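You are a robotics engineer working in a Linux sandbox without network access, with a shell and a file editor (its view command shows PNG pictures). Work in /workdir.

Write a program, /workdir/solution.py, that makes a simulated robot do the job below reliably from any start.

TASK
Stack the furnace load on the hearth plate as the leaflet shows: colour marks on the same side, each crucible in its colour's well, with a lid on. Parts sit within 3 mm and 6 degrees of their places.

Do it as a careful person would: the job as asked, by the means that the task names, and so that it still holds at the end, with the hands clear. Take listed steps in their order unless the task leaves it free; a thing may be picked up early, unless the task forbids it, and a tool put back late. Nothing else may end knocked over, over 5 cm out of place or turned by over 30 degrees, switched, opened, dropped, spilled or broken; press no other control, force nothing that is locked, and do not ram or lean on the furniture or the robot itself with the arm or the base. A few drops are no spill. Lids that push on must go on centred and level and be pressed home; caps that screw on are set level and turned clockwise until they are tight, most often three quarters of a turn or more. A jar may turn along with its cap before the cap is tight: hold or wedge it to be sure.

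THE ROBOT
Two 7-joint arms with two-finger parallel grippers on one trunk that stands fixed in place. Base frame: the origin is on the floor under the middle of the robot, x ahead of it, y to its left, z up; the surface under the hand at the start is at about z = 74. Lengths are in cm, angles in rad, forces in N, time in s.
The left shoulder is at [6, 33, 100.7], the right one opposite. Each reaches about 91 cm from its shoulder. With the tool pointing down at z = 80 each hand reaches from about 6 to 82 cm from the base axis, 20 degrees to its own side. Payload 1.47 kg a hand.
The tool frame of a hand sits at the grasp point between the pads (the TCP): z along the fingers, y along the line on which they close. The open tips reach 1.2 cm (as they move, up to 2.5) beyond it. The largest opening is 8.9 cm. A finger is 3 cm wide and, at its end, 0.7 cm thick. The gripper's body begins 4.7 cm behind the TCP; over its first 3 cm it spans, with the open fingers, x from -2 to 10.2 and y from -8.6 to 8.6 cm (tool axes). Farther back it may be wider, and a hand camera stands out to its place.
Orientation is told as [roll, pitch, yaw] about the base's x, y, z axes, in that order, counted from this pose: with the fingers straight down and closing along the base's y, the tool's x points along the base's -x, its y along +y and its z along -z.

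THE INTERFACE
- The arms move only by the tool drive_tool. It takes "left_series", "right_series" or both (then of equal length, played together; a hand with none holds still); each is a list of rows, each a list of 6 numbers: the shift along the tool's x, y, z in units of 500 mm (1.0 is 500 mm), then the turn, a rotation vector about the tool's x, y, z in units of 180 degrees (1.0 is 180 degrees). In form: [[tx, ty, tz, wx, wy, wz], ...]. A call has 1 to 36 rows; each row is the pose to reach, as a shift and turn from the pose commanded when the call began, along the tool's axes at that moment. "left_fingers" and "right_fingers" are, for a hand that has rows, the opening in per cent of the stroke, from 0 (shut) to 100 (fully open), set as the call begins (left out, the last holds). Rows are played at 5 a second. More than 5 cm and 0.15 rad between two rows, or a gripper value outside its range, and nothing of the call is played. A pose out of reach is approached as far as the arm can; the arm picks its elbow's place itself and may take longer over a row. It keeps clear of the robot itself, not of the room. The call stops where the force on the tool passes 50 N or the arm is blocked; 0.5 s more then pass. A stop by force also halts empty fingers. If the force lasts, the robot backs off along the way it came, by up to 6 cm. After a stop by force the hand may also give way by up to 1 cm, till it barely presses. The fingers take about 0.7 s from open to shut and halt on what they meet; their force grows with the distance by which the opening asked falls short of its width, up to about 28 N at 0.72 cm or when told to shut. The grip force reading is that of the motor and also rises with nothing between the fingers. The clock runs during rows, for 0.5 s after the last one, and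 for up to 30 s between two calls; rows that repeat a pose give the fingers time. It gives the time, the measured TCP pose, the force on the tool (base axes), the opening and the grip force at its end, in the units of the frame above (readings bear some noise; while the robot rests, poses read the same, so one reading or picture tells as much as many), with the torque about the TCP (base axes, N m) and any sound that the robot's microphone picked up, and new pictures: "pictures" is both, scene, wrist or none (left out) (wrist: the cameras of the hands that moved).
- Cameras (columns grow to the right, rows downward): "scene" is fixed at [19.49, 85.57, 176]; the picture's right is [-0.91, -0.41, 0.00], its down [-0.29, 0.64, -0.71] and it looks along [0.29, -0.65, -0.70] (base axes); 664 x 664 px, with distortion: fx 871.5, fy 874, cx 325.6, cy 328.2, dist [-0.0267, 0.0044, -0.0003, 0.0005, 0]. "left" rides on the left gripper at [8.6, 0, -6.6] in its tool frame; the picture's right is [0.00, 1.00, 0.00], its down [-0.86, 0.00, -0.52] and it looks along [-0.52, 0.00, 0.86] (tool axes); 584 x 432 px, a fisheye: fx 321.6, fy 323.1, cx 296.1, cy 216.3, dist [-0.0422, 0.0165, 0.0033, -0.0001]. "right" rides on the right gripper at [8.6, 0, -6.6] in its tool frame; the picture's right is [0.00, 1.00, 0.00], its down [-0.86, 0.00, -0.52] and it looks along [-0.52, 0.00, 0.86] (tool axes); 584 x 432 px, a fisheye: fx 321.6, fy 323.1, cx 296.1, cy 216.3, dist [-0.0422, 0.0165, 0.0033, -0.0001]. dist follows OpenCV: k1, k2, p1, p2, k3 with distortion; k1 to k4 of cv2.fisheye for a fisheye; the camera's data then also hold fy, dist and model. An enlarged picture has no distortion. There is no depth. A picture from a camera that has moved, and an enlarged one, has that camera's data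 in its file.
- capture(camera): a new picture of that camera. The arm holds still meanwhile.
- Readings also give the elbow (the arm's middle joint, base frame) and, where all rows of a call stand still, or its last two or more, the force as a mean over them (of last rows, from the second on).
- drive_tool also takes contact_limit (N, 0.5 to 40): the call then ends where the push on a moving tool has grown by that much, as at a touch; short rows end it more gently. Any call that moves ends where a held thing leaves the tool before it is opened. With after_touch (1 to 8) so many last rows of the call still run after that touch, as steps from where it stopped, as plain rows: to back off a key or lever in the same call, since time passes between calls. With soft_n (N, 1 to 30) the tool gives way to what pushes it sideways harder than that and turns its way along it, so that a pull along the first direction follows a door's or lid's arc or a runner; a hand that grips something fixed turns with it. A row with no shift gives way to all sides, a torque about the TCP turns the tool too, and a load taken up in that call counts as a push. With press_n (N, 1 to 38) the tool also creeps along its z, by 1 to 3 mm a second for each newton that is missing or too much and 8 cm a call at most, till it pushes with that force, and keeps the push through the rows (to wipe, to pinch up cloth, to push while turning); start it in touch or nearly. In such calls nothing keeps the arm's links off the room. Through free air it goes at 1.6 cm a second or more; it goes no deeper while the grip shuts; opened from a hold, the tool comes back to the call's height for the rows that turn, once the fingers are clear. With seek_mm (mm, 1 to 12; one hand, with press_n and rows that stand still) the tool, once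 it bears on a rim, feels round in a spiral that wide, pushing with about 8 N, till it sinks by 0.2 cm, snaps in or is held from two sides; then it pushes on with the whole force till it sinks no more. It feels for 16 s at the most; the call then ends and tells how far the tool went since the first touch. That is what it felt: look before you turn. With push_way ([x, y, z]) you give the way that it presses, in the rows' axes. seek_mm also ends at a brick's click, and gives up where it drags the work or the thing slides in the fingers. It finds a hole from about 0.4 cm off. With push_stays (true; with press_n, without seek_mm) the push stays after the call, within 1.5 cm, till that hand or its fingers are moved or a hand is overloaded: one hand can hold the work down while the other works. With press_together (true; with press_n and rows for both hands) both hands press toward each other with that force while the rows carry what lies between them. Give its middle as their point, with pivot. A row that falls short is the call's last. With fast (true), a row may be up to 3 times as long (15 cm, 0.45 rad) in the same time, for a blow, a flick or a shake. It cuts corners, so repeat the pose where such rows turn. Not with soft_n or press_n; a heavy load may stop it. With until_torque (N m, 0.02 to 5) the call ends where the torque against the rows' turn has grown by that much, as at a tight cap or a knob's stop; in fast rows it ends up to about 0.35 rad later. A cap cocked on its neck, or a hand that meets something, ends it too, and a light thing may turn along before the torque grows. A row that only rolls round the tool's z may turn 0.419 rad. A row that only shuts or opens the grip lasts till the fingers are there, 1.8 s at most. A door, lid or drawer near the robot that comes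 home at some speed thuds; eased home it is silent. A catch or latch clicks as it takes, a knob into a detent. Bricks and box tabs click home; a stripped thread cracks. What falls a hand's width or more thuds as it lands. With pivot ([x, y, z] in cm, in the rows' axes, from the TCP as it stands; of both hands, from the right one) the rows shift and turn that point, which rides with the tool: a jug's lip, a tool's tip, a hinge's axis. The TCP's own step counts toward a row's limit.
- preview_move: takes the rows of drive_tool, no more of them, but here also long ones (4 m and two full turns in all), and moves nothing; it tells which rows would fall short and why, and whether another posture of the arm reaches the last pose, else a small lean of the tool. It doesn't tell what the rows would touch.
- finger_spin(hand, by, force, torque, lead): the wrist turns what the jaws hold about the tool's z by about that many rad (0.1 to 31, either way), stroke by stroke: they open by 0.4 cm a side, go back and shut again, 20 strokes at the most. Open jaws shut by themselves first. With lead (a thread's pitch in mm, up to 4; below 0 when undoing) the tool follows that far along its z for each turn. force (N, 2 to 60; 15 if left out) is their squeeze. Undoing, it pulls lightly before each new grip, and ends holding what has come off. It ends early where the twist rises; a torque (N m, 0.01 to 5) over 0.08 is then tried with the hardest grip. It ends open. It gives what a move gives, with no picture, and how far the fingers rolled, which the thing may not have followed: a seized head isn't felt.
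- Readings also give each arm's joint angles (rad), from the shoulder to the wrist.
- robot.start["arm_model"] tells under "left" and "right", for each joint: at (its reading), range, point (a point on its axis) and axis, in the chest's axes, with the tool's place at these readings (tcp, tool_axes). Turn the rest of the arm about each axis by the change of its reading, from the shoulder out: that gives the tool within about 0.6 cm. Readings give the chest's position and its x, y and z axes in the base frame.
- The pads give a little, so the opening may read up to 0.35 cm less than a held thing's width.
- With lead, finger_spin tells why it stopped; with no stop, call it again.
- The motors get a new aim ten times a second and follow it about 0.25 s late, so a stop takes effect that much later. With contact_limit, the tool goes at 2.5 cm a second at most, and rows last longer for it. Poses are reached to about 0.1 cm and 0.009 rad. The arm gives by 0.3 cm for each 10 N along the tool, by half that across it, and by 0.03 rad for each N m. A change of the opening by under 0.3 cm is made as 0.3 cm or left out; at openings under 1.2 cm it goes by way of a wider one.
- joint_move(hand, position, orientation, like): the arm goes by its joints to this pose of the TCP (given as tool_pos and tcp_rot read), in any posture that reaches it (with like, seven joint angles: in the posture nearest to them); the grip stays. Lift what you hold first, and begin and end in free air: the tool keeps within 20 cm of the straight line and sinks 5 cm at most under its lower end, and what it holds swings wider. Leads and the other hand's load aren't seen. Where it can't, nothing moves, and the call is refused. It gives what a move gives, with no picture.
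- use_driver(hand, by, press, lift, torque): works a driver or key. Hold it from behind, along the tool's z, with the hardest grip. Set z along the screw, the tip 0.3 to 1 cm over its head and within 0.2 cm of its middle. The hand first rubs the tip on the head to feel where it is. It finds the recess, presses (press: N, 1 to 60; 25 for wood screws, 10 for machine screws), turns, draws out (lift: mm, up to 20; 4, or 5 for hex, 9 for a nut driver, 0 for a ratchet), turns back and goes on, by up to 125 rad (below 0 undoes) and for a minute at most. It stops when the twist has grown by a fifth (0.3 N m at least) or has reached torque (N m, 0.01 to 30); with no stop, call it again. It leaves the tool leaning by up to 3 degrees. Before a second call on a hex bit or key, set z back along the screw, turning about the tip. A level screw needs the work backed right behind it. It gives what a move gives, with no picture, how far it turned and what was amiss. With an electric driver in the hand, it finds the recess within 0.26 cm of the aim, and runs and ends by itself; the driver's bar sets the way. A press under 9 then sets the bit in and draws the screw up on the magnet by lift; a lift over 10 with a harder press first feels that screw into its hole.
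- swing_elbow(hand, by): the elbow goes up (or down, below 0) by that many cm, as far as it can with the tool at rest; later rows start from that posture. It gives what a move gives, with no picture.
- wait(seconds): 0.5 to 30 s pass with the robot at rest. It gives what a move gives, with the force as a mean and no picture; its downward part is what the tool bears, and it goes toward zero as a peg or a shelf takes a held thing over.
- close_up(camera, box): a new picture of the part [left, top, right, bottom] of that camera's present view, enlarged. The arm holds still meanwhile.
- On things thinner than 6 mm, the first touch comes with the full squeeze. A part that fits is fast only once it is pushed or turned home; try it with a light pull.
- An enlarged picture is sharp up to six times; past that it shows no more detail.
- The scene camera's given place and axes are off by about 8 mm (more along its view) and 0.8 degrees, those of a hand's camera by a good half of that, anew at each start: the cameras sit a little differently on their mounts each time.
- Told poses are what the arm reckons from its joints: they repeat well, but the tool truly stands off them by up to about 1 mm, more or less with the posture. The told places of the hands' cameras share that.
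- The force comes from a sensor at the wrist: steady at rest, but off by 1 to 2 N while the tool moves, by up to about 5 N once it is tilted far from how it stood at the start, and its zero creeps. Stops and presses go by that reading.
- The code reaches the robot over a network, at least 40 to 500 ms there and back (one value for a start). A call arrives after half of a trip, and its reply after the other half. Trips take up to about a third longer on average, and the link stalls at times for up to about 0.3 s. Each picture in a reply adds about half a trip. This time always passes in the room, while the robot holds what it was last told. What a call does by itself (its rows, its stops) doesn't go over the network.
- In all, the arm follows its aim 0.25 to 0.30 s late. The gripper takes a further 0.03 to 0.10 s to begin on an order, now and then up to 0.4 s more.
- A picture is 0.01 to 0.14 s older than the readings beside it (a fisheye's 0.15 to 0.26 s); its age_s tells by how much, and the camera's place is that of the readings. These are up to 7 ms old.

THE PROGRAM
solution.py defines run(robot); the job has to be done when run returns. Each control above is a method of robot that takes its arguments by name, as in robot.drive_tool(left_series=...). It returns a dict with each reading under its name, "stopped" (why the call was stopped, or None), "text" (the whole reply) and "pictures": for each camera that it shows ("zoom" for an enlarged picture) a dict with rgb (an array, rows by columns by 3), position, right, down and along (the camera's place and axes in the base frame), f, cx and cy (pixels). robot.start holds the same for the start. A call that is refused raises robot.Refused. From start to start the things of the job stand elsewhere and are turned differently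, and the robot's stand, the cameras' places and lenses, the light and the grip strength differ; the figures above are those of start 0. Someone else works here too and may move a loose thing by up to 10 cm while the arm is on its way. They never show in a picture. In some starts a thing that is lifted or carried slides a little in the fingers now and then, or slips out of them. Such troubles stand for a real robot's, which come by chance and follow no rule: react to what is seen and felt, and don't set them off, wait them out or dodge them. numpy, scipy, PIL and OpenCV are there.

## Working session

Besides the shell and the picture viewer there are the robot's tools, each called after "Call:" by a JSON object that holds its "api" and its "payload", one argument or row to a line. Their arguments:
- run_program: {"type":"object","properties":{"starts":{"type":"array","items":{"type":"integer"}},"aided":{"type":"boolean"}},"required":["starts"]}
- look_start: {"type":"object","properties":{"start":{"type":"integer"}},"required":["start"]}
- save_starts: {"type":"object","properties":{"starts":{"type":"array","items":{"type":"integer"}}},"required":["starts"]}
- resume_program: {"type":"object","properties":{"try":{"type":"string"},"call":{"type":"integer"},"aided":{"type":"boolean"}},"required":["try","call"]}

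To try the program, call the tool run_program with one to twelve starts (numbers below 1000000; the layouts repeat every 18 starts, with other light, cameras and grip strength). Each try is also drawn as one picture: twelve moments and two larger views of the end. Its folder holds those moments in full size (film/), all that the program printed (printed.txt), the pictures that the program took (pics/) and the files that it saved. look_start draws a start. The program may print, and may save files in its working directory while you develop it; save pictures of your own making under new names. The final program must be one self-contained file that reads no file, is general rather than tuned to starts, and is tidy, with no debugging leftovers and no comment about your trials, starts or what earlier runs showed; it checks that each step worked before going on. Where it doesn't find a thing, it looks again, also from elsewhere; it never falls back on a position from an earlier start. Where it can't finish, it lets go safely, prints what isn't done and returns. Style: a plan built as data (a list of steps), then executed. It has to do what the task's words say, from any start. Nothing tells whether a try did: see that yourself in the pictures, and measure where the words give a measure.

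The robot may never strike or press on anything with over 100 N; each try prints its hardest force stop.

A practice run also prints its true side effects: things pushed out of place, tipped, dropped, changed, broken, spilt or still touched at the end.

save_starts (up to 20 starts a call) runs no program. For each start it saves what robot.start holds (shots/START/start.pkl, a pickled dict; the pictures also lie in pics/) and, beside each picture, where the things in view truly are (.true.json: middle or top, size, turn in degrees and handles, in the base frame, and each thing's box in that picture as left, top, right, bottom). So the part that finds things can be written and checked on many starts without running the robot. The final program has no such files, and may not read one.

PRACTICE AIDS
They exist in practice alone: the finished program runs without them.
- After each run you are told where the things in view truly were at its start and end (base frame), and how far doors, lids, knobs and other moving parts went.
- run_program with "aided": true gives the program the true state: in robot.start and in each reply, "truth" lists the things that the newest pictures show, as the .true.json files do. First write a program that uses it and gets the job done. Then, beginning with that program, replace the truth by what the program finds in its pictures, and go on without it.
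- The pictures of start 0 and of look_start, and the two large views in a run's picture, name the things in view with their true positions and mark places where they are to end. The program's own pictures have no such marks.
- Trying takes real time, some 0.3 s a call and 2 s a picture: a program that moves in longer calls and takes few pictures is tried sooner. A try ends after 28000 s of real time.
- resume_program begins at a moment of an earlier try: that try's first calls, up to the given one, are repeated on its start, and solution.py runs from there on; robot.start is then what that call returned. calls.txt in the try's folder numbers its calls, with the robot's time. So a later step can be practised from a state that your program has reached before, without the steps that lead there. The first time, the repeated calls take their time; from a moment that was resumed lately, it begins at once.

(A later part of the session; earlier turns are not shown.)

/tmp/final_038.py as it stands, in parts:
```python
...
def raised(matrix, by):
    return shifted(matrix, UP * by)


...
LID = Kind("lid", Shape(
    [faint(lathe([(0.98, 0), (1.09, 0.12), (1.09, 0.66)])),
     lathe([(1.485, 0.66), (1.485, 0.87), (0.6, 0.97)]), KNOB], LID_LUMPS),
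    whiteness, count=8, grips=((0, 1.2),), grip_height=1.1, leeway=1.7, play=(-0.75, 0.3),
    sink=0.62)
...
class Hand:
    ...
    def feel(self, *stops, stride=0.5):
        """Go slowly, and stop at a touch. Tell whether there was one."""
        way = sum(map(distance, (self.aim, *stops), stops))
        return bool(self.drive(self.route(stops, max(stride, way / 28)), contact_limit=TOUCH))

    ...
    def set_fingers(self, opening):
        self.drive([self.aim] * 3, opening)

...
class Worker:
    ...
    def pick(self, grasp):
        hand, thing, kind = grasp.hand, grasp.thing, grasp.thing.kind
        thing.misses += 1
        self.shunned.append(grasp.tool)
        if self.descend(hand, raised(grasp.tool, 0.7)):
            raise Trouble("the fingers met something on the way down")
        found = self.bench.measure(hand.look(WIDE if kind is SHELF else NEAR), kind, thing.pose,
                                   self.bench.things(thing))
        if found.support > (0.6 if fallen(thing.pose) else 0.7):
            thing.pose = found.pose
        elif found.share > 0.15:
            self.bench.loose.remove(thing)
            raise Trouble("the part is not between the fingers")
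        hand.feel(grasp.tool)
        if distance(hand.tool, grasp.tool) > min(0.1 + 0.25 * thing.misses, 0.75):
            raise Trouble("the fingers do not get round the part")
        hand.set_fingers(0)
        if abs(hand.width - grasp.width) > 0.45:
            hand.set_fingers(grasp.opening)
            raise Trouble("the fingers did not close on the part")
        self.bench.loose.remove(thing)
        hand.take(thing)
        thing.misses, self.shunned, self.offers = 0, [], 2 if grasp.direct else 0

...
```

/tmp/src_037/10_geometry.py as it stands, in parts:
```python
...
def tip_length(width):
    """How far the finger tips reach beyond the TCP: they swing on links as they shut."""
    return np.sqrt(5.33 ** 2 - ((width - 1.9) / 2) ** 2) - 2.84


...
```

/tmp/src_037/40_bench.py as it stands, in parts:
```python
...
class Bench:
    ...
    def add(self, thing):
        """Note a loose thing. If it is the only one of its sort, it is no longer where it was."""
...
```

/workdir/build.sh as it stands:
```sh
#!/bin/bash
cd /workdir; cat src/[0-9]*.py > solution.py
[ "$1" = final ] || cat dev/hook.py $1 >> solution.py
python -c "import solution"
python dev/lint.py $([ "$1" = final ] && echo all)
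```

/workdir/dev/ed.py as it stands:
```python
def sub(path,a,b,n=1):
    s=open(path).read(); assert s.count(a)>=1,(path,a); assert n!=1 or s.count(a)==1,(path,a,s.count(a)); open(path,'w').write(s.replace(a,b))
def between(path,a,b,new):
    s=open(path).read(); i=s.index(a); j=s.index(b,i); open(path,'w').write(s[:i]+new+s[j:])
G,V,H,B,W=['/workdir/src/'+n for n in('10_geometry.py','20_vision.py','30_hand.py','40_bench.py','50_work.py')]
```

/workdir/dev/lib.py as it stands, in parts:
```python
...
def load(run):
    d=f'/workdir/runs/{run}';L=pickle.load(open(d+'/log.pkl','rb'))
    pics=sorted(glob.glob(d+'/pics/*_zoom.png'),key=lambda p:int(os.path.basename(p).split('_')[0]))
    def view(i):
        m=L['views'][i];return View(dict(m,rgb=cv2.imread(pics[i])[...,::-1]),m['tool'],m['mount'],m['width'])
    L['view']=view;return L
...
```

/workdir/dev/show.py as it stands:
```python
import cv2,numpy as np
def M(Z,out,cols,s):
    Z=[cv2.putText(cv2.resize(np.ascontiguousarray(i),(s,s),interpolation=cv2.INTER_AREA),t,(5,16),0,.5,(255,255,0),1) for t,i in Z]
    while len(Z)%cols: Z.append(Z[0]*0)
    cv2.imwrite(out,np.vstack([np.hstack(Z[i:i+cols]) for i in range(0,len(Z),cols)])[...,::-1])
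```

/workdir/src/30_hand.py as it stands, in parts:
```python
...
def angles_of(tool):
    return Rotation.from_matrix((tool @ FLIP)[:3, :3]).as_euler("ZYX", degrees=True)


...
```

Call:
{"api": "run_program", "payload": {
  "starts": [500010,500014]
}}

```text
start 500010: the program ran to its end; ended at 815 s after 403 calls; force stops 0; side effects: none; picture: runs/040_start500010/film.png
truly, at the start (base frame, cm): hearth plate middle [57.9, 0.7, 75.5], turned -84.0 degrees; kiln shelf middle [71.5, 2.0, 75.1], turned -90.0 degrees; kiln prop middle [69.4, 35.3, 78.4], turned -149.0 degrees; kiln prop middle [69.9, -32.6, 78.4], turned -89.0 degrees; firing ring middle [65.0, 41.9, 75.0], turned -90.0 degrees; red powder crucible middle [65.0, 29.3, 76.4], turned -90.0 degrees; crucible lid middle [60.0, 30.3, 75.5], turned -73.0 degrees; green powder crucible middle [53.2, 28.3, 76.0], turned -158.0 degrees; crucible lid middle [59.4, 23.1, 75.5], turned -164.0 degrees; yellow powder crucible middle [64.1, -32.8, 76.4], turned -89.0 degrees; crucible lid middle [72.9, 26.6, 75.5], turned -163.0 degrees; blue powder crucible middle [57.6, -20.1, 76.4], turned -89.0 degrees; crucible lid middle [65.4, 23.5, 75.5], turned 76.0 degrees; black powder crucible middle [53.7, 33.8, 76.0], turned 126.0 degrees; crucible lid middle [57.9, -32.9, 75.5], turned -89.0 degrees; pink powder crucible middle [65.0, 35.7, 76.4], turned -90.0 degrees
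truly, at the end (base frame, cm): hearth plate middle [57.9, 0.7, 75.5], turned -84.0 degrees; kiln shelf middle [57.9, 0.7, 82.7], turned -84.0 degrees; kiln prop middle [56.6, 12.2, 79.2], turned 96.0 degrees; kiln prop middle [59.2, -10.8, 79.2], turned -84.0 degrees; firing ring middle [54.3, 0.4, 76.6], turned -130.0 degrees; red powder crucible middle [57.1, 7.8, 77.5], turned -155.0 degrees; crucible lid middle [57.2, 7.8, 86.7], turned -81.0 degrees; green powder crucible middle [57.7, 3.0, 77.5], turned 58.0 degrees; crucible lid middle [57.1, 7.8, 79.6], turned 157.0 degrees; yellow powder crucible middle [58.1, -1.7, 77.5], turned -22.0 degrees; crucible lid middle [57.7, 3.0, 86.7], turned 127.0 degrees; blue powder crucible middle [58.7, -6.4, 77.5], turned -21.0 degrees; crucible lid middle [57.7, 3.0, 79.6], turned 21.0 degrees; black powder crucible middle [57.1, 7.8, 84.6], turned 100.0 degrees; crucible lid middle [58.7, -6.4, 86.7], turned -8.0 degrees; pink powder crucible middle [57.7, 3.1, 84.6], turned -143.0 degrees

start 500014: the program ran to its end; ended at 802 s after 403 calls; force stops 0; side effects: none; picture: runs/040_start500014/film.png
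truly, at the start (base frame, cm): hearth plate middle [59.8, -1.8, 75.5], turned 92.0 degrees; kiln shelf middle [71.5, -3.0, 75.1], turned -90.0 degrees; kiln prop middle [72.0, 31.7, 78.4], turned -109.0 degrees; kiln prop middle [70.2, -37.5, 78.4], turned -85.0 degrees; firing ring middle [65.0, 36.9, 75.0], turned -90.0 degrees; red powder crucible middle [72.5, 17.3, 76.4], turned -77.0 degrees; crucible lid middle [53.8, 28.9, 75.3], turned -134.0 degrees; green powder crucible middle [61.0, 30.4, 76.4], turned -20.0 degrees; crucible lid middle [65.0, 17.9, 75.5], turned -90.0 degrees; yellow powder crucible middle [64.4, -38.0, 76.4], turned -85.0 degrees; crucible lid middle [53.3, 22.7, 75.1], turned 100.0 degrees; blue powder crucible middle [57.1, -25.8, 76.4], turned -85.0 degrees; crucible lid middle [58.5, 16.1, 75.6], turned -126.0 degrees; black powder crucible middle [69.7, 22.9, 76.4], turned -44.0 degrees; crucible lid middle [58.2, -38.6, 75.5], turned -85.0 degrees; pink powder crucible middle [59.4, 25.5, 76.4], turned -23.0 degrees
truly, at the end (base frame, cm): hearth plate middle [59.8, -1.8, 75.5], turned 92.0 degrees; kiln shelf middle [59.9, -1.8, 82.7], turned 92.0 degrees; kiln prop middle [59.5, 9.8, 79.2], turned -88.0 degrees; kiln prop middle [60.2, -13.4, 79.2], turned -88.0 degrees; firing ring middle [63.3, -1.7, 76.6], turned -164.0 degrees; red powder crucible middle [60.1, -9.0, 77.5], turned -121.0 degrees; crucible lid middle [59.6, 5.4, 86.7], turned 167.0 degrees; green powder crucible middle [59.9, -4.2, 77.5], turned 175.0 degrees; crucible lid middle [60.0, -4.2, 79.6], turned -149.0 degrees; yellow powder crucible middle [59.8, 0.6, 77.5], turned -25.0 degrees; crucible lid middle [59.8, 0.6, 79.6], turned 85.0 degrees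; blue powder crucible middle [59.6, 5.4, 77.5], turned -159.0 degrees; crucible lid middle [59.7, 5.4, 79.6], turned 101.0 degrees; black powder crucible middle [60.1, -9.0, 84.6], turned -85.0 degrees; crucible lid middle [59.9, 0.7, 86.7], turned -8.0 degrees; pink powder crucible middle [60.0, -4.2, 84.6], turned -65.0 degrees
```

```bash
cd /workdir; for s in 500010 500014; do echo == $s; cat runs/040_start$s/printed.txt; grep -n '!!\|SLID' runs/040_start$s/out.txt; done; grep -n -B14 -A12 'did not close' runs/040_start500010/out.txt | cut -c1-220 | head -120
```

```text
== 500010
== 500014
```

```bash
cd /workdir; for s in 500010 500014; do echo == $s; grep -A32 'STEP shelf' runs/040_start$s/out.txt | cut -c1-200; done
```

```text
== 500010
 503.4 == STEP shelf
 503.4   grasp left True [71.52 2.21 75.65|-90.0 0.0 0.0] tool [-90. -10.   0.] w 5.4 cost 3.0
 523.3   c247 left {'contact_limit': 4} [71.64, 2.51, 77.92] w 6.33 F [0.1, 0.2, -0.4]  
 523.3     v72 measure shelf [71.50 2.04 75.58|-90.1 0.0 0.0] d [-0.13 -0.26 -0.02] tool [0.06 0.15 2.39] s0.86 sh0.81
 523.3     v72 measure shelf [71.50 2.04 75.58|-90.1 0.0 0.0] d [-0.12 -0.52  0.38] tool [0.06 0.15 2.39] s0.86 sh0.81
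 525.4   c249 left {'contact_limit': 4} [71.53, 2.43, 77.0] w 6.33 F [-0.2, 0.3, -0.5]  
 526.8   c250 left {'left_fingers': 0.0} [71.54, 2.43, 77.06] w 5.41 F [-1.0, 0.4, 2.3]  
 530.0     v73 grip [0.11 -0.01 1.47|0.0 -10.4 -0.1] d [0.01 0.03 0.05] s0.89 rival 0.61 
 530.0     v73 fit_around plate [57.93 0.78 76.16|-83.8 -0.0 -0.0] d [-0.02  0.09  0.15] tool [-2.41  7.92 10.58] s0.94 sh0.32
 533.2   c255 left {'contact_limit': 4} [57.9, 1.18, 86.58] w 5.41 F [0.2, 0.0, -3.1]  
 533.2     v74 grip [0.10 -0.01 1.47|0.0 -10.3 -0.2] d [ 0.    0.   -0.01] s0.89 rival 0.32 
 536.9   c258 left {'contact_limit': 4} [57.9, 1.13, 84.67] w 5.41 F [-0.7, 0.4, -1.5] TOUCH 
 536.9   SHORT shelf [ 0.02 -0.01 -0.02]
 538.3   c259 left {'left_fingers': 69.7752808988764} [57.9, 1.11, 84.67] w 6.16 F [-0.1, 0.1, -0.1]  
 539.5   SITS shelf True [0.08 0.04 0.01|0.2 0.1 -0.4] s0.94 sh1.00
 539.5 == STEP black crucible
 539.5   grasp left True [53.77 33.83 74.26|2.0 -0.0 0.0] tool [ 2. -0.  0.] w 2.7 cost 1.8
 552.6   c266 left {'contact_limit': 4} [53.83, 33.85, 79.17] w 3.75 F [-0.4, -0.3, -0.3]  
 552.6     v77 measure crucible [53.72 33.91 74.19|-0.5 -0.0 -0.0] d [-0.25  0.02 -0.31] tool [-0.13 -0.06  4.98] s0.97 sh1.00
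 552.6     v77 measure crucible [53.70 33.91 74.16|2.5 -0.0 -0.0] d [0.09 0.04 0.07] tool [-0.15 -0.06  5.01] s0.97 sh1.00
 554.1   c268 left {'contact_limit': 4} [53.69, 33.94, 78.35] w 3.75 F [0.1, 0.0, -0.3]  
 555.5   c269 left {'left_fingers': 0.0} [53.69, 33.94, 78.37] w 2.71 F [0.2, -0.1, 0.2]  
 559.9     v78 grip [0.03 -0.02 4.19|0.1 0.3 0.1] d [0.   0.02 0.01] s0.97 rival 0.46 
 559.9     v78 fit_around shelf [57.93 0.69 83.28|-83.7 0.0 0.0] d [-0.05 -0.01  0.02] tool [3.6  6.18 5.78] s0.85 sh0.48
 559.9     v78 fit_around shelf [57.93 0.69 83.28|-83.7 0.0 0.0] d [0.25 0.02 0.02] tool [3.6  6.18 5.78] s0.85 sh0.48
 559.9     v78 fit_around shelf [58.34 0.75 83.31|-83.6 -0.0 -0.0] d [0.06 0.01 0.05] tool [3.95 5.97 5.75] s0.49 sh0.51
 559.9     v78 fit_around shelf [57.93 0.69 83.28|-83.7 0.0 0.0] d [-0.01 -0.31  0.02] tool [3.6  6.18 5.78] s0.85 sh0.48
 559.9     v78 fit_around shelf [57.93 0.69 83.28|-83.7 0.0 0.0] d [ 0.28 -0.28  0.02] tool [3.6  6.18 5.78] s0.85 sh0.48
 559.9     v78 fit_around shelf [58.34 0.75 83.31|-83.6 -0.0 -0.0] d [ 0.09 -0.29  0.05] tool [3.95 5.97 5.75] s0.48 sh0.51
 559.9     v78 fit_around shelf [57.93 0.69 83.28|-83.7 0.0 0.0] d [-0.08  0.29  0.02] tool [3.6  6.18 5.78] s0.85 sh0.48
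 559.9     v78 fit_around shelf [57.93 0.69 83.28|-83.7 0.0 0.0] d [0.22 0.32 0.02] tool [3.6  6.18 5.78] s0.85 sh0.48
 559.9     v78 fit_around shelf [58.33 0.73 83.30|-83.6 -0.0 -0.0] d [0.03 0.29 0.04] tool [3.96 5.99 5.76] s0.41 sh0.50
 562.2   c273 left {'contact_limit': 4} [57.09, 7.83, 88.48] w 2.71 F [-0.1, -0.3, -0.7]  
== 500014
 488.8 == STEP shelf
 488.8   grasp right True [71.35 -2.90 75.62|-89.9 0.0 0.0] tool [ 90. -10.  -0.] w 5.4 cost 3.8
 507.8   c245 right {'contact_limit': 4} [71.25, -3.26, 77.74] w 6.33 F [-0.1, 0.0, 0.5]  
 507.8     v72 measure shelf [71.38 -2.89 75.63|-90.0 -0.0 -0.0] d [ 0.1  -0.05  0.  ] tool [0.   0.14 2.14] s0.84 sh0.77
 507.8     v72 measure shelf [71.38 -2.89 75.63|-90.0 -0.0 -0.0] d [0.11 0.2  0.4 ] tool [0.   0.14 2.14] s0.84 sh0.77
 509.6   c247 right {'contact_limit': 4} [71.41, -3.23, 77.15] w 6.33 F [-0.1, 0.4, 0.4]  
 511.0   c248 right {'right_fingers': 0.0} [71.4, -3.22, 77.15] w 5.41 F [-0.3, 0.3, 0.7]  
 519.0     v73 grip [0.05 -0.01 1.54|179.8 10.1 -0.1] d [0.01 0.01 0.01] s0.88 rival 0.29 
 519.0     v73 fit_around plate [59.75 -1.70 76.16|91.8 -0.0 -0.0] d [-0.04  0.26 -0.05] tool [-2.12  7.93 10.92] s0.91 sh0.24
 522.0   c254 right {'contact_limit': 4} [59.72, -1.44, 86.7] w 5.41 F [0.4, -0.1, -2.6]  
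 522.0     v74 grip [0.05 -0.01 1.55|179.9 10.0 -0.1] d [ 0.    0.   -0.01] s0.86 rival 0.31 
 526.1   c257 right {'contact_limit': 4} [59.74, -1.4, 84.72] w 5.41 F [0.1, 0.0, -1.8] TOUCH 
 526.1   SHORT shelf [ 0.01 -0.01 -0.06]
 527.5   c258 right {'right_fingers': 69.7752808988764} [59.75, -1.4, 84.71] w 6.21 F [0.4, 0.2, 0.2]  
 528.7   SITS shelf True [0.03 -0.04 -0.04|-0.1 -0.1 -0.0] s0.96 sh1.00
 528.7 == STEP black crucible
 528.7   grasp left True [69.75 22.86 74.65|-1.7 -0.0 -0.0] tool [ -2. -10.  -0.] w 2.7 cost 2.7
 534.2   unwind right [  3.  15. -37. 100.  10.  69.  -7.]
 535.7    -> [-25.  12.  -6. 100.   1.  68.  -2.] [52.02 -60.09 98.13|-29.9 0.0 0.2]
 549.6   c267 left {'contact_limit': 4} [69.38, 22.86, 79.7] w 3.84 F [-0.3, 0.3, 0.3]  
 549.6     v77 measure crucible [69.70 22.81 74.54|-1.8 -0.0 0.0] d [-0.02 -0.02  0.02] tool [-0.57  0.05  5.13] s0.99 sh1.00
 549.6     v77 measure crucible [69.68 22.81 74.52|-0.6 -0.0 0.0] d [ 0.22 -0.04  0.39] tool [-0.59  0.05  5.16] s0.97 sh1.00
 550.9   c269 left {'contact_limit': 4} [69.29, 22.82, 78.85] w 3.84 F [-0.6, 0.0, 0.2]  
 552.3   c270 left {'left_fingers': 0.0} [69.29, 22.83, 78.85] w 2.65 F [-0.5, 0.0, 0.4]  
 557.0     v78 grip [-0.29 0.02 4.30|0.2 -9.8 -0.2] d [ 0.02 -0.03  0.02] s0.97 rival 0.39 
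 557.0     v78 fit_around shelf [59.74 -1.94 83.25|91.8 -0.0 -0.0] d [-0.05 -0.27 -0.01] tool [-5.4  -4.89  4.99] s0.87 sh0.59
 557.0     v78 fit_around shelf [59.91 -1.93 83.28|91.7 0.0 -0.0] d [-0.18 -0.27  0.02] tool [-5.28 -5.01  4.99] s0.57 sh0.60
 557.0     v78 fit_around shelf [59.74 -1.94 83.25|91.8 -0.0 -0.0] d [ 0.25 -0.26 -0.01] tool [-5.4  -4.89  4.99] s0.88 sh0.59
 557.0     v78 fit_around shelf [59.74 -1.94 83.25|91.8 -0.0 -0.0] d [-0.06  0.03 -0.01] tool [-5.4  -4.89  4.99] s0.88 sh0.59
 557.0     v78 fit_around shelf [59.91 -1.93 83.28|91.7 0.0 -0.0] d [-0.19  0.03  0.02] tool [-5.28 -5.01  4.99] s0.56 sh0.60
 557.0     v78 fit_around shelf [59.74 -1.94 83.25|91.8 -0.0 -0.0] d [ 0.24  0.04 -0.01] tool [-5.4  -4.89  4.99] s0.87 sh0.59
 557.0     v78 fit_around shelf [59.71 -1.70 83.12|91.7 0.0 0.0] d [-0.07 -0.33 -0.14] tool [-5.61 -5.04  5.09] s0.58 sh0.58
 557.0     v78 fit_around shelf [59.95 -1.46 83.14|92.4 0.0 0.0] d [-0.13 -0.1  -0.12] tool [-5.59 -5.37  5.07] s0.22 sh0.58
```

```bash
cd /workdir; ls runs/038_start500010 | head; wc -l runs/038_start500010/calls.txt; tail -90 runs/038_start500010/calls.txt | cut -c1-230; cat dev/pics.py; ls runs/038_start500010/pics | tail -50 | tr '\n' ' '
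```

```text
calls.txt
film
film.png
pics
printed.txt
solution.py
428 runs/038_start500010/calls.txt
339 669.2 s drive_tool
340 669.2 s close_up
341 677.3 s drive_tool
342 677.4 s close_up
343 678.9 s drive_tool
344 680.3 s drive_tool
345 682.2 s drive_tool
346 684.6 s drive_tool
347 684.7 s close_up
348 686.4 s drive_tool
349 686.4 s close_up
350 688.4 s drive_tool
351 690.6 s drive_tool
352 692.0 s drive_tool
353 693.2 s drive_tool
354 693.3 s close_up
355 697.1 s drive_tool
356 697.2 s close_up
357 706.4 s drive_tool
358 706.5 s close_up
359 707.8 s drive_tool
360 709.2 s drive_tool
361 711.2 s drive_tool
362 714.0 s drive_tool
363 714.1 s close_up
364 716.1 s drive_tool
365 716.2 s close_up
366 717.4 s drive_tool
367 719.6 s drive_tool
368 721.0 s drive_tool
369 722.2 s drive_tool
370 722.3 s close_up
371 728.3 s drive_tool
372 729.8 s joint_move
373 732.8 s drive_tool
374 732.9 s close_up
375 742.2 s drive_tool
376 742.3 s close_up
377 743.6 s drive_tool
378 745.0 s drive_tool
379 746.5 s drive_tool
380 750.3 s drive_tool
381 751.9 s drive_tool
382 752.0 s close_up
383 754.5 s drive_tool
384 760.9 s drive_tool
385 761.0 s close_up
386 762.3 s drive_tool
387 764.0 s drive_tool
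388 766.1 s drive_tool
389 769.1 s drive_tool
390 769.2 s close_up
391 771.4 s drive_tool
392 771.5 s close_up
393 772.6 s drive_tool
394 774.9 s drive_tool
395 776.3 s drive_tool
396 777.5 s drive_tool
397 777.6 s close_up
398 781.2 s drive_tool
399 781.3 s close_up
400 785.9 s drive_tool
401 792.3 s drive_tool
402 792.4 s close_up
403 793.8 s drive_tool
404 795.2 s drive_tool
405 796.6 s drive_tool
406 800.1 s drive_tool
407 801.9 s drive_tool
408 802.0 s close_up
409 805.6 s drive_tool
410 812.0 s drive_tool
411 812.1 s close_up
412 813.5 s drive_tool
413 814.9 s drive_tool
414 816.8 s drive_tool
415 819.2 s drive_tool
416 819.3 s close_up
417 821.5 s drive_tool
418 821.6 s close_up
419 822.8 s drive_tool
420 825.2 s drive_tool
421 826.6 s drive_tool
422 827.9 s drive_tool
423 827.9 s close_up
424 831.7 s drive_tool
425 831.8 s close_up
426 835.9 s drive_tool
427 836.0 s close_up
428 842.6 s drive_tool
import sys,glob,os,cv2,json; sys.path.insert(0,'dev')
from show import M
import numpy as np
d='runs/'+sys.argv[1]
pics=sorted(glob.glob(d+'/pics/*_zoom.png'),key=lambda p:int(os.path.basename(p).split('_')[0]))
if len(sys.argv)==2:
    for i,p in enumerate(pics):
        j=json.load(open(p[:-4]+'.json'))
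        if i>=68: print(i,os.path.basename(p),np.round(j['position'],1),round(j['f']),end=' | ' if i%3 else '\n')
else:
    M([(str(i),cv2.imread(pics[int(i)])[...,::-1].copy()) for i in sys.argv[2:]],'/workdir/v/a.png',4,440)
386_zoom.json 386_zoom.png 392_zoom.json 392_zoom.png 394_zoom.json 394_zoom.png 399_zoom.json 399_zoom.png 401_zoom.json 401_zoom.png 403_zoom.json 403_zoom.png 408_zoom.json 408_zoom.png 410_zoom.json 410_zoom.png 416_zoom.json 416_zoom.png 420_zoom.json 420_zoom.png 422_zoom.json 422_zoom.png 428_zoom.json 428_zoom.png 432_zoom.json 432_zoom.png 437_zoom.json 437_zoom.png 439_zoom.json 439_zoom.png 444_zoom.json 444_zoom.png 446_zoom.json 446_zoom.png 449_zoom.json 449_zoom.png 456_zoom.json 456_zoom.png 459_zoom.json 459_zoom.png 464_zoom.json 464_zoom.png 466_zoom.json 466_zoom.png 471_zoom.json 471_zoom.png 473_zoom.json 473_zoom.png 475_zoom.json 475_zoom.png 
```

```bash
cd /workdir; grep close_up runs/038_start500010/calls.txt | awk '{print NR-1, $1, $2}' | tail -20 | tr '\n' ';'; n=$(grep close_up runs/038_start500010/calls.txt | awk '$1==374{print NR-1}'); echo; echo $n; python dev/pics.py 038_start500010 $n $((n+1)) $((n+2)) $((n+3)) $((n+7)) $((n+8)) $((n+9)) $((n+10))
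```

```text
106 358 706.5;107 363 714.1;108 365 716.2;109 370 722.3;110 374 732.9;111 376 742.3;112 382 752.0;113 385 761.0;114 390 769.2;115 392 771.5;116 397 777.6;117 399 781.3;118 402 792.4;119 408 802.0;120 411 812.1;121 416 819.3;122 418 821.6;123 423 827.9;124 425 831.8;125 427 836.0;
110
```

View /workdir/v/a.png

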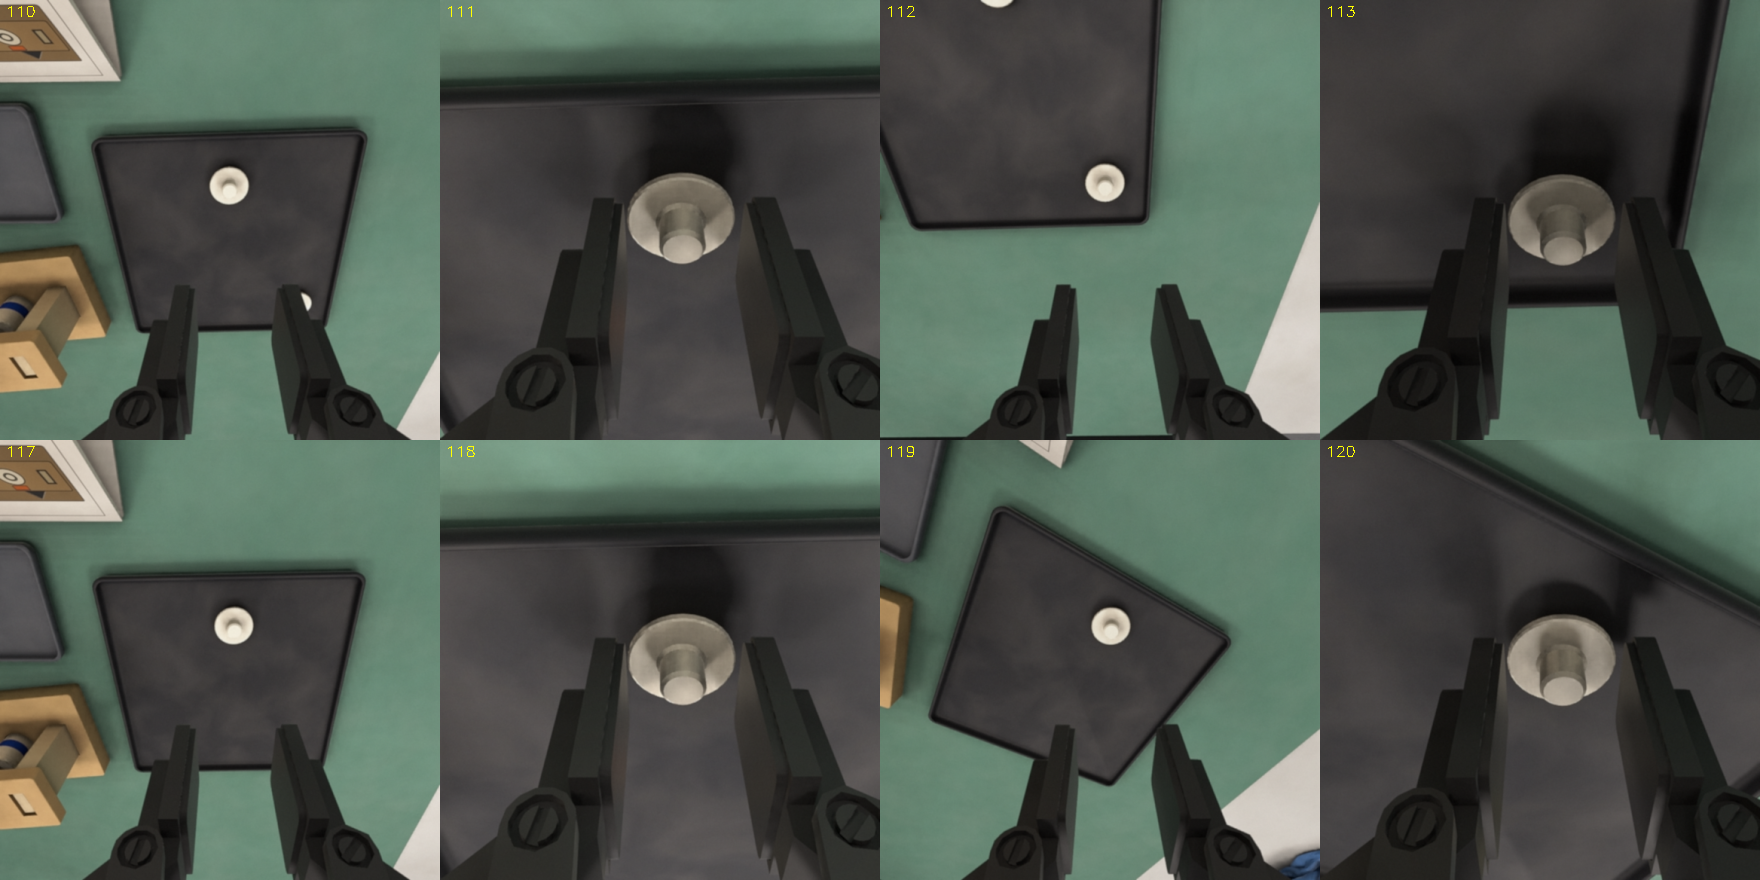

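```bash
cd /workdir; cat > solution.py <<'EOF'
def run(robot):
    print(robot.start["text"])
    robot.close_up(camera="right", box=[166, 130, 426, 390])
    r = robot.drive_tool(right_series=[[0]*6]*3)
    print(r["text"])
    robot.close_up(camera="right", box=[166, 130, 426, 390])
EOF
```

```text
(no output)
```

Call:
{"api": "resume_program", "payload": {
  "try": "038_start500010",
  "call": 379
}}

```text
start 500010: the program ran to its end; ended at 748 s after 3 calls; force stops 0; side effects: fl lid7 is still touched; picture: runs/041_start500010/film.png
truly, at the start (base frame, cm): hearth plate middle [57.9, 0.7, 75.5], turned -84.0 degrees; kiln shelf middle [71.5, 2.0, 75.1], turned -90.0 degrees; kiln prop middle [69.4, 35.3, 78.4], turned -149.0 degrees; kiln prop middle [69.9, -32.6, 78.4], turned -89.0 degrees; firing ring middle [65.0, 41.9, 75.0], turned -90.0 degrees; red powder crucible middle [65.0, 29.3, 76.4], turned -90.0 degrees; crucible lid middle [60.0, 30.3, 75.5], turned -73.0 degrees; green powder crucible middle [53.2, 28.3, 76.0], turned -158.0 degrees; crucible lid middle [59.4, 23.1, 75.5], turned -164.0 degrees; yellow powder crucible middle [64.1, -32.8, 76.4], turned -89.0 degrees; crucible lid middle [72.9, 26.6, 75.5], turned -163.0 degrees; blue powder crucible middle [57.6, -20.1, 76.4], turned -89.0 degrees; crucible lid middle [65.4, 23.5, 75.5], turned 76.0 degrees; black powder crucible middle [53.7, 33.8, 76.0], turned 126.0 degrees; crucible lid middle [57.9, -32.9, 75.5], turned -89.0 degrees; pink powder crucible middle [65.0, 35.7, 76.4], turned -90.0 degrees
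truly, at the end (base frame, cm): hearth plate middle [57.9, 0.7, 75.5], turned -84.0 degrees; kiln shelf middle [57.9, 0.6, 82.7], turned -84.0 degrees; kiln prop middle [56.6, 12.2, 79.2], turned -83.0 degrees; kiln prop middle [59.2, -10.8, 79.2], turned -84.0 degrees; firing ring middle [54.3, 0.4, 76.6], turned -167.0 degrees; red powder crucible middle [57.1, 7.8, 77.5], turned -161.0 degrees; crucible lid middle [57.1, 7.7, 86.7], turned -84.0 degrees; green powder crucible middle [57.7, 3.0, 77.5], turned -168.0 degrees; crucible lid middle [57.2, 7.9, 79.6], turned 158.0 degrees; yellow powder crucible middle [58.2, -1.6, 77.5], turned -22.0 degrees; crucible lid middle [57.6, 3.0, 86.7], turned 130.0 degrees; blue powder crucible middle [58.7, -6.5, 77.5], turned -21.0 degrees; crucible lid middle [57.7, 3.0, 79.6], turned 36.0 degrees; black powder crucible middle [57.1, 7.7, 84.6], turned 102.0 degrees; crucible lid middle [57.9, -32.9, 75.5], turned -89.0 degrees; pink powder crucible middle [57.6, 3.1, 84.6], turned -145.0 degrees
time: 746.5
left_tool_pos: [52.05, 59.99, 98.09]
left_tcp_rot: [-0.002, 0.0, -2.62]
left_contact_force: [0.0, -0.1, 0.3]
left_mean force: [-0.09, -0.15, 0.12]
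left_wrist_torque: [0.02, -0.01, 0.01]
left_gripper_width: 1.96
left_gripper_force: 0.0
left_joint angles: [-0.52, 0.204, -0.01, 1.747, 0.0, 1.189, -0.009]
left_elbow: [15.6, 38.59, 128.3]
right_tool_pos: [70.25, -26.15, 77.98]
right_tcp_rot: [0.0, -0.003, 3.136]
right_contact_force: [-0.5, 0.3, 1.0]
right_mean force: [-0.36, 0.32, 1.49]
right_wrist_torque: [-0.08, -0.04, -0.01]
right_gripper_width: 2.88
right_gripper_force: 0.4
right_joint angles: [0.077, 0.819, 0.042, 1.391, -0.038, 0.934, 0.133]
right_elbow: [30.91, -30.91, 116.9]
right joints allow a turn about the tool's z of: [3.316, -3.491]
chest position: [0.01, 0.0, 100.71]
chest axes: [[1.0, 0.0, 0.0], [0.0, 1.0, 0.0], [0.0, 0.0, 1.0]]
time: 747.8
left_tool_pos: [52.05, 59.99, 98.09]
left_tcp_rot: [-0.002, 0.0, -2.62]
left_contact_force: [-0.2, -0.2, 0.0]
left_mean force: [-0.11, -0.17, 0.12]
left_wrist_torque: [0.04, -0.04, 0.02]
left_gripper_width: 1.96
left_gripper_force: 0.1
left_joint angles: [-0.52, 0.204, -0.01, 1.747, 0.0, 1.189, -0.009]
left_elbow: [15.6, 38.59, 128.3]
right_tool_pos: [70.26, -26.16, 77.98]
right_tcp_rot: [0.0, -0.003, 3.136]
right_contact_force: [-0.4, 0.3, 0.7]
right_mean force: [-0.53, 0.36, 0.88]
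right_wrist_torque: [-0.07, -0.03, -0.01]
right_gripper_width: 2.88
right_gripper_force: 0.1
right_joint angles: [0.077, 0.819, 0.042, 1.391, -0.038, 0.934, 0.133]
right_elbow: [30.91, -30.91, 116.9]
right joints allow a turn about the tool's z of: [3.316, -3.491]
chest position: [0.01, 0.0, 100.71]
chest axes: [[1.0, 0.0, 0.0], [0.0, 1.0, 0.0], [0.0, 0.0, 1.0]]
```

```bash
cd /workdir; ./build.sh; cat > dev/t90.py <<'EOF'
import sys; sys.path.insert(0,'dev')
from lib import *
A=[]
for d in sorted(glob.glob('runs/0[234]*_start*')):
    if not os.path.exists(d+'/log.pkl') or int(d[5:8])<28: continue
    try: L=load(os.path.basename(d))
    except Exception as e: continue
    if not isinstance(L,dict) or 'fits' not in L: continue
    seen=set();row=[]
    for f in L['fits']:
        if f['kind']=='lid' and f['who'][0]=='sight_load' and f['view'] not in seen:
            seen.add(f['view'])
            F=[g for g in L['fits'] if g['view']==f['view'] and g['who'][0]=='sight_load']
            b=max(F,key=lambda g:g['support'])
            v=L['views'][f['view']]
            if v['f']>0 and f['view']-1 not in seen and abs(angles_of(v['tool'])[1])<2:
                row.append((inv(v['tool'])@b['pose'])[2,3]-tip_length(1.2))
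    A+=row
A=np.array(A);print(len(A),np.percentile(A,[0,1,5,25,50,75,95,99,100]))
EOF
python dev/t90.py; grep -l 'did not close' runs/0[23]*/printed.txt | wc -l; grep -h 'did not close' runs/0[23]*/printed.txt | sort | uniq -c
```

```text
446 [-0.26   0.689  1.037  1.083  1.117  1.153  1.215  1.412  2.297]
3
      1 lid of the orange crucible: the fingers did not close on the part
      1 lid of the purple crucible: the fingers did not close on the part
      1 lid of the red crucible: the fingers did not close on the part
      1 lid of the yellow crucible: the fingers did not close on the part
```

```bash
cd /workdir; cat > /tmp/e2.py <<'EOF'
import sys; sys.path.insert(0,'dev')
from ed import *
sub(W, '''        hand.feel(grasp.tool)
        if distance''', '''        clear_of_brim = 0.15 if kind is LID and thing.misses > 1 else 0
        hand.feel(raised(grasp.tool, clear_of_brim))
        if distance''')
sub(W, '''            hand.set_fingers(grasp.opening)
            raise''', '''            hand.set_fingers(max(grasp.opening, hand.width + 0.8))
            raise''')
EOF
python /tmp/e2.py; ./build.sh final; diff /tmp/final_038.py solution.py; cp solution.py /tmp/final_042.py; rm -rf /tmp/src_042; cp -r src /tmp/src_042
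```

```text
unused ['self', 'thing']
unused members []
long []
556a557,566
> def fit_around(view, shape, start, slack, others=(), reach=0.3):
>     """Fit from `start`, and then from all round it, till the picture clearly agrees."""
>     fits = []
>     for x, y in product((0, -reach, reach), repeat=2):
>         fits.append(fit(view, shape, start @ pose((x, y, 0)), slack, others, reach))
>         if fits[-1].support > 0.9:
>             break
>     return best_of(fits)
> 
> 
694,700c704
<     fits = []
<     for x, y in product((0, -reach, reach), repeat=2):
<         start = near @ pose((x, y, 0))
<         fits.append(fit(view, PLATE.shape, start, (1, 1, 1, 2, 2, 3), reach=reach))
<         if fits[-1].support > 0.9:
<             break
<     found = best_of(fits)
---
>     found = fit_around(view, PLATE.shape, near, (1, 1, 1, 2, 2, 3), reach=reach)
1417c1421,1422
<         hand.feel(grasp.tool)
---
>         clear_of_brim = 0.15 if kind is LID and thing.misses > 1 else 0
>         hand.feel(raised(grasp.tool, clear_of_brim))
1422c1427
<             hand.set_fingers(grasp.opening)
---
>             hand.set_fingers(max(grasp.opening, hand.width + 0.8))
1462,1463c1467,1468
<         found = fit(view, base.kind.shape, base.pose, (1, 1, 0.1, 0.01, 0.01, 2), others)
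<         if found.share < 0.12:
---
>         found = fit_around(view, base.kind.shape, base.pose, (1, 1, 0.1, 0.01, 0.01, 2), others)
>         if found.share < 0.07:
1489c1494
<             short = np.copysign(7 * large, hand.tool[0, 3] - goal()[0, 3])
---
>             short = np.copysign(8 * large, hand.tool[0, 3] - goal()[0, 3])
```

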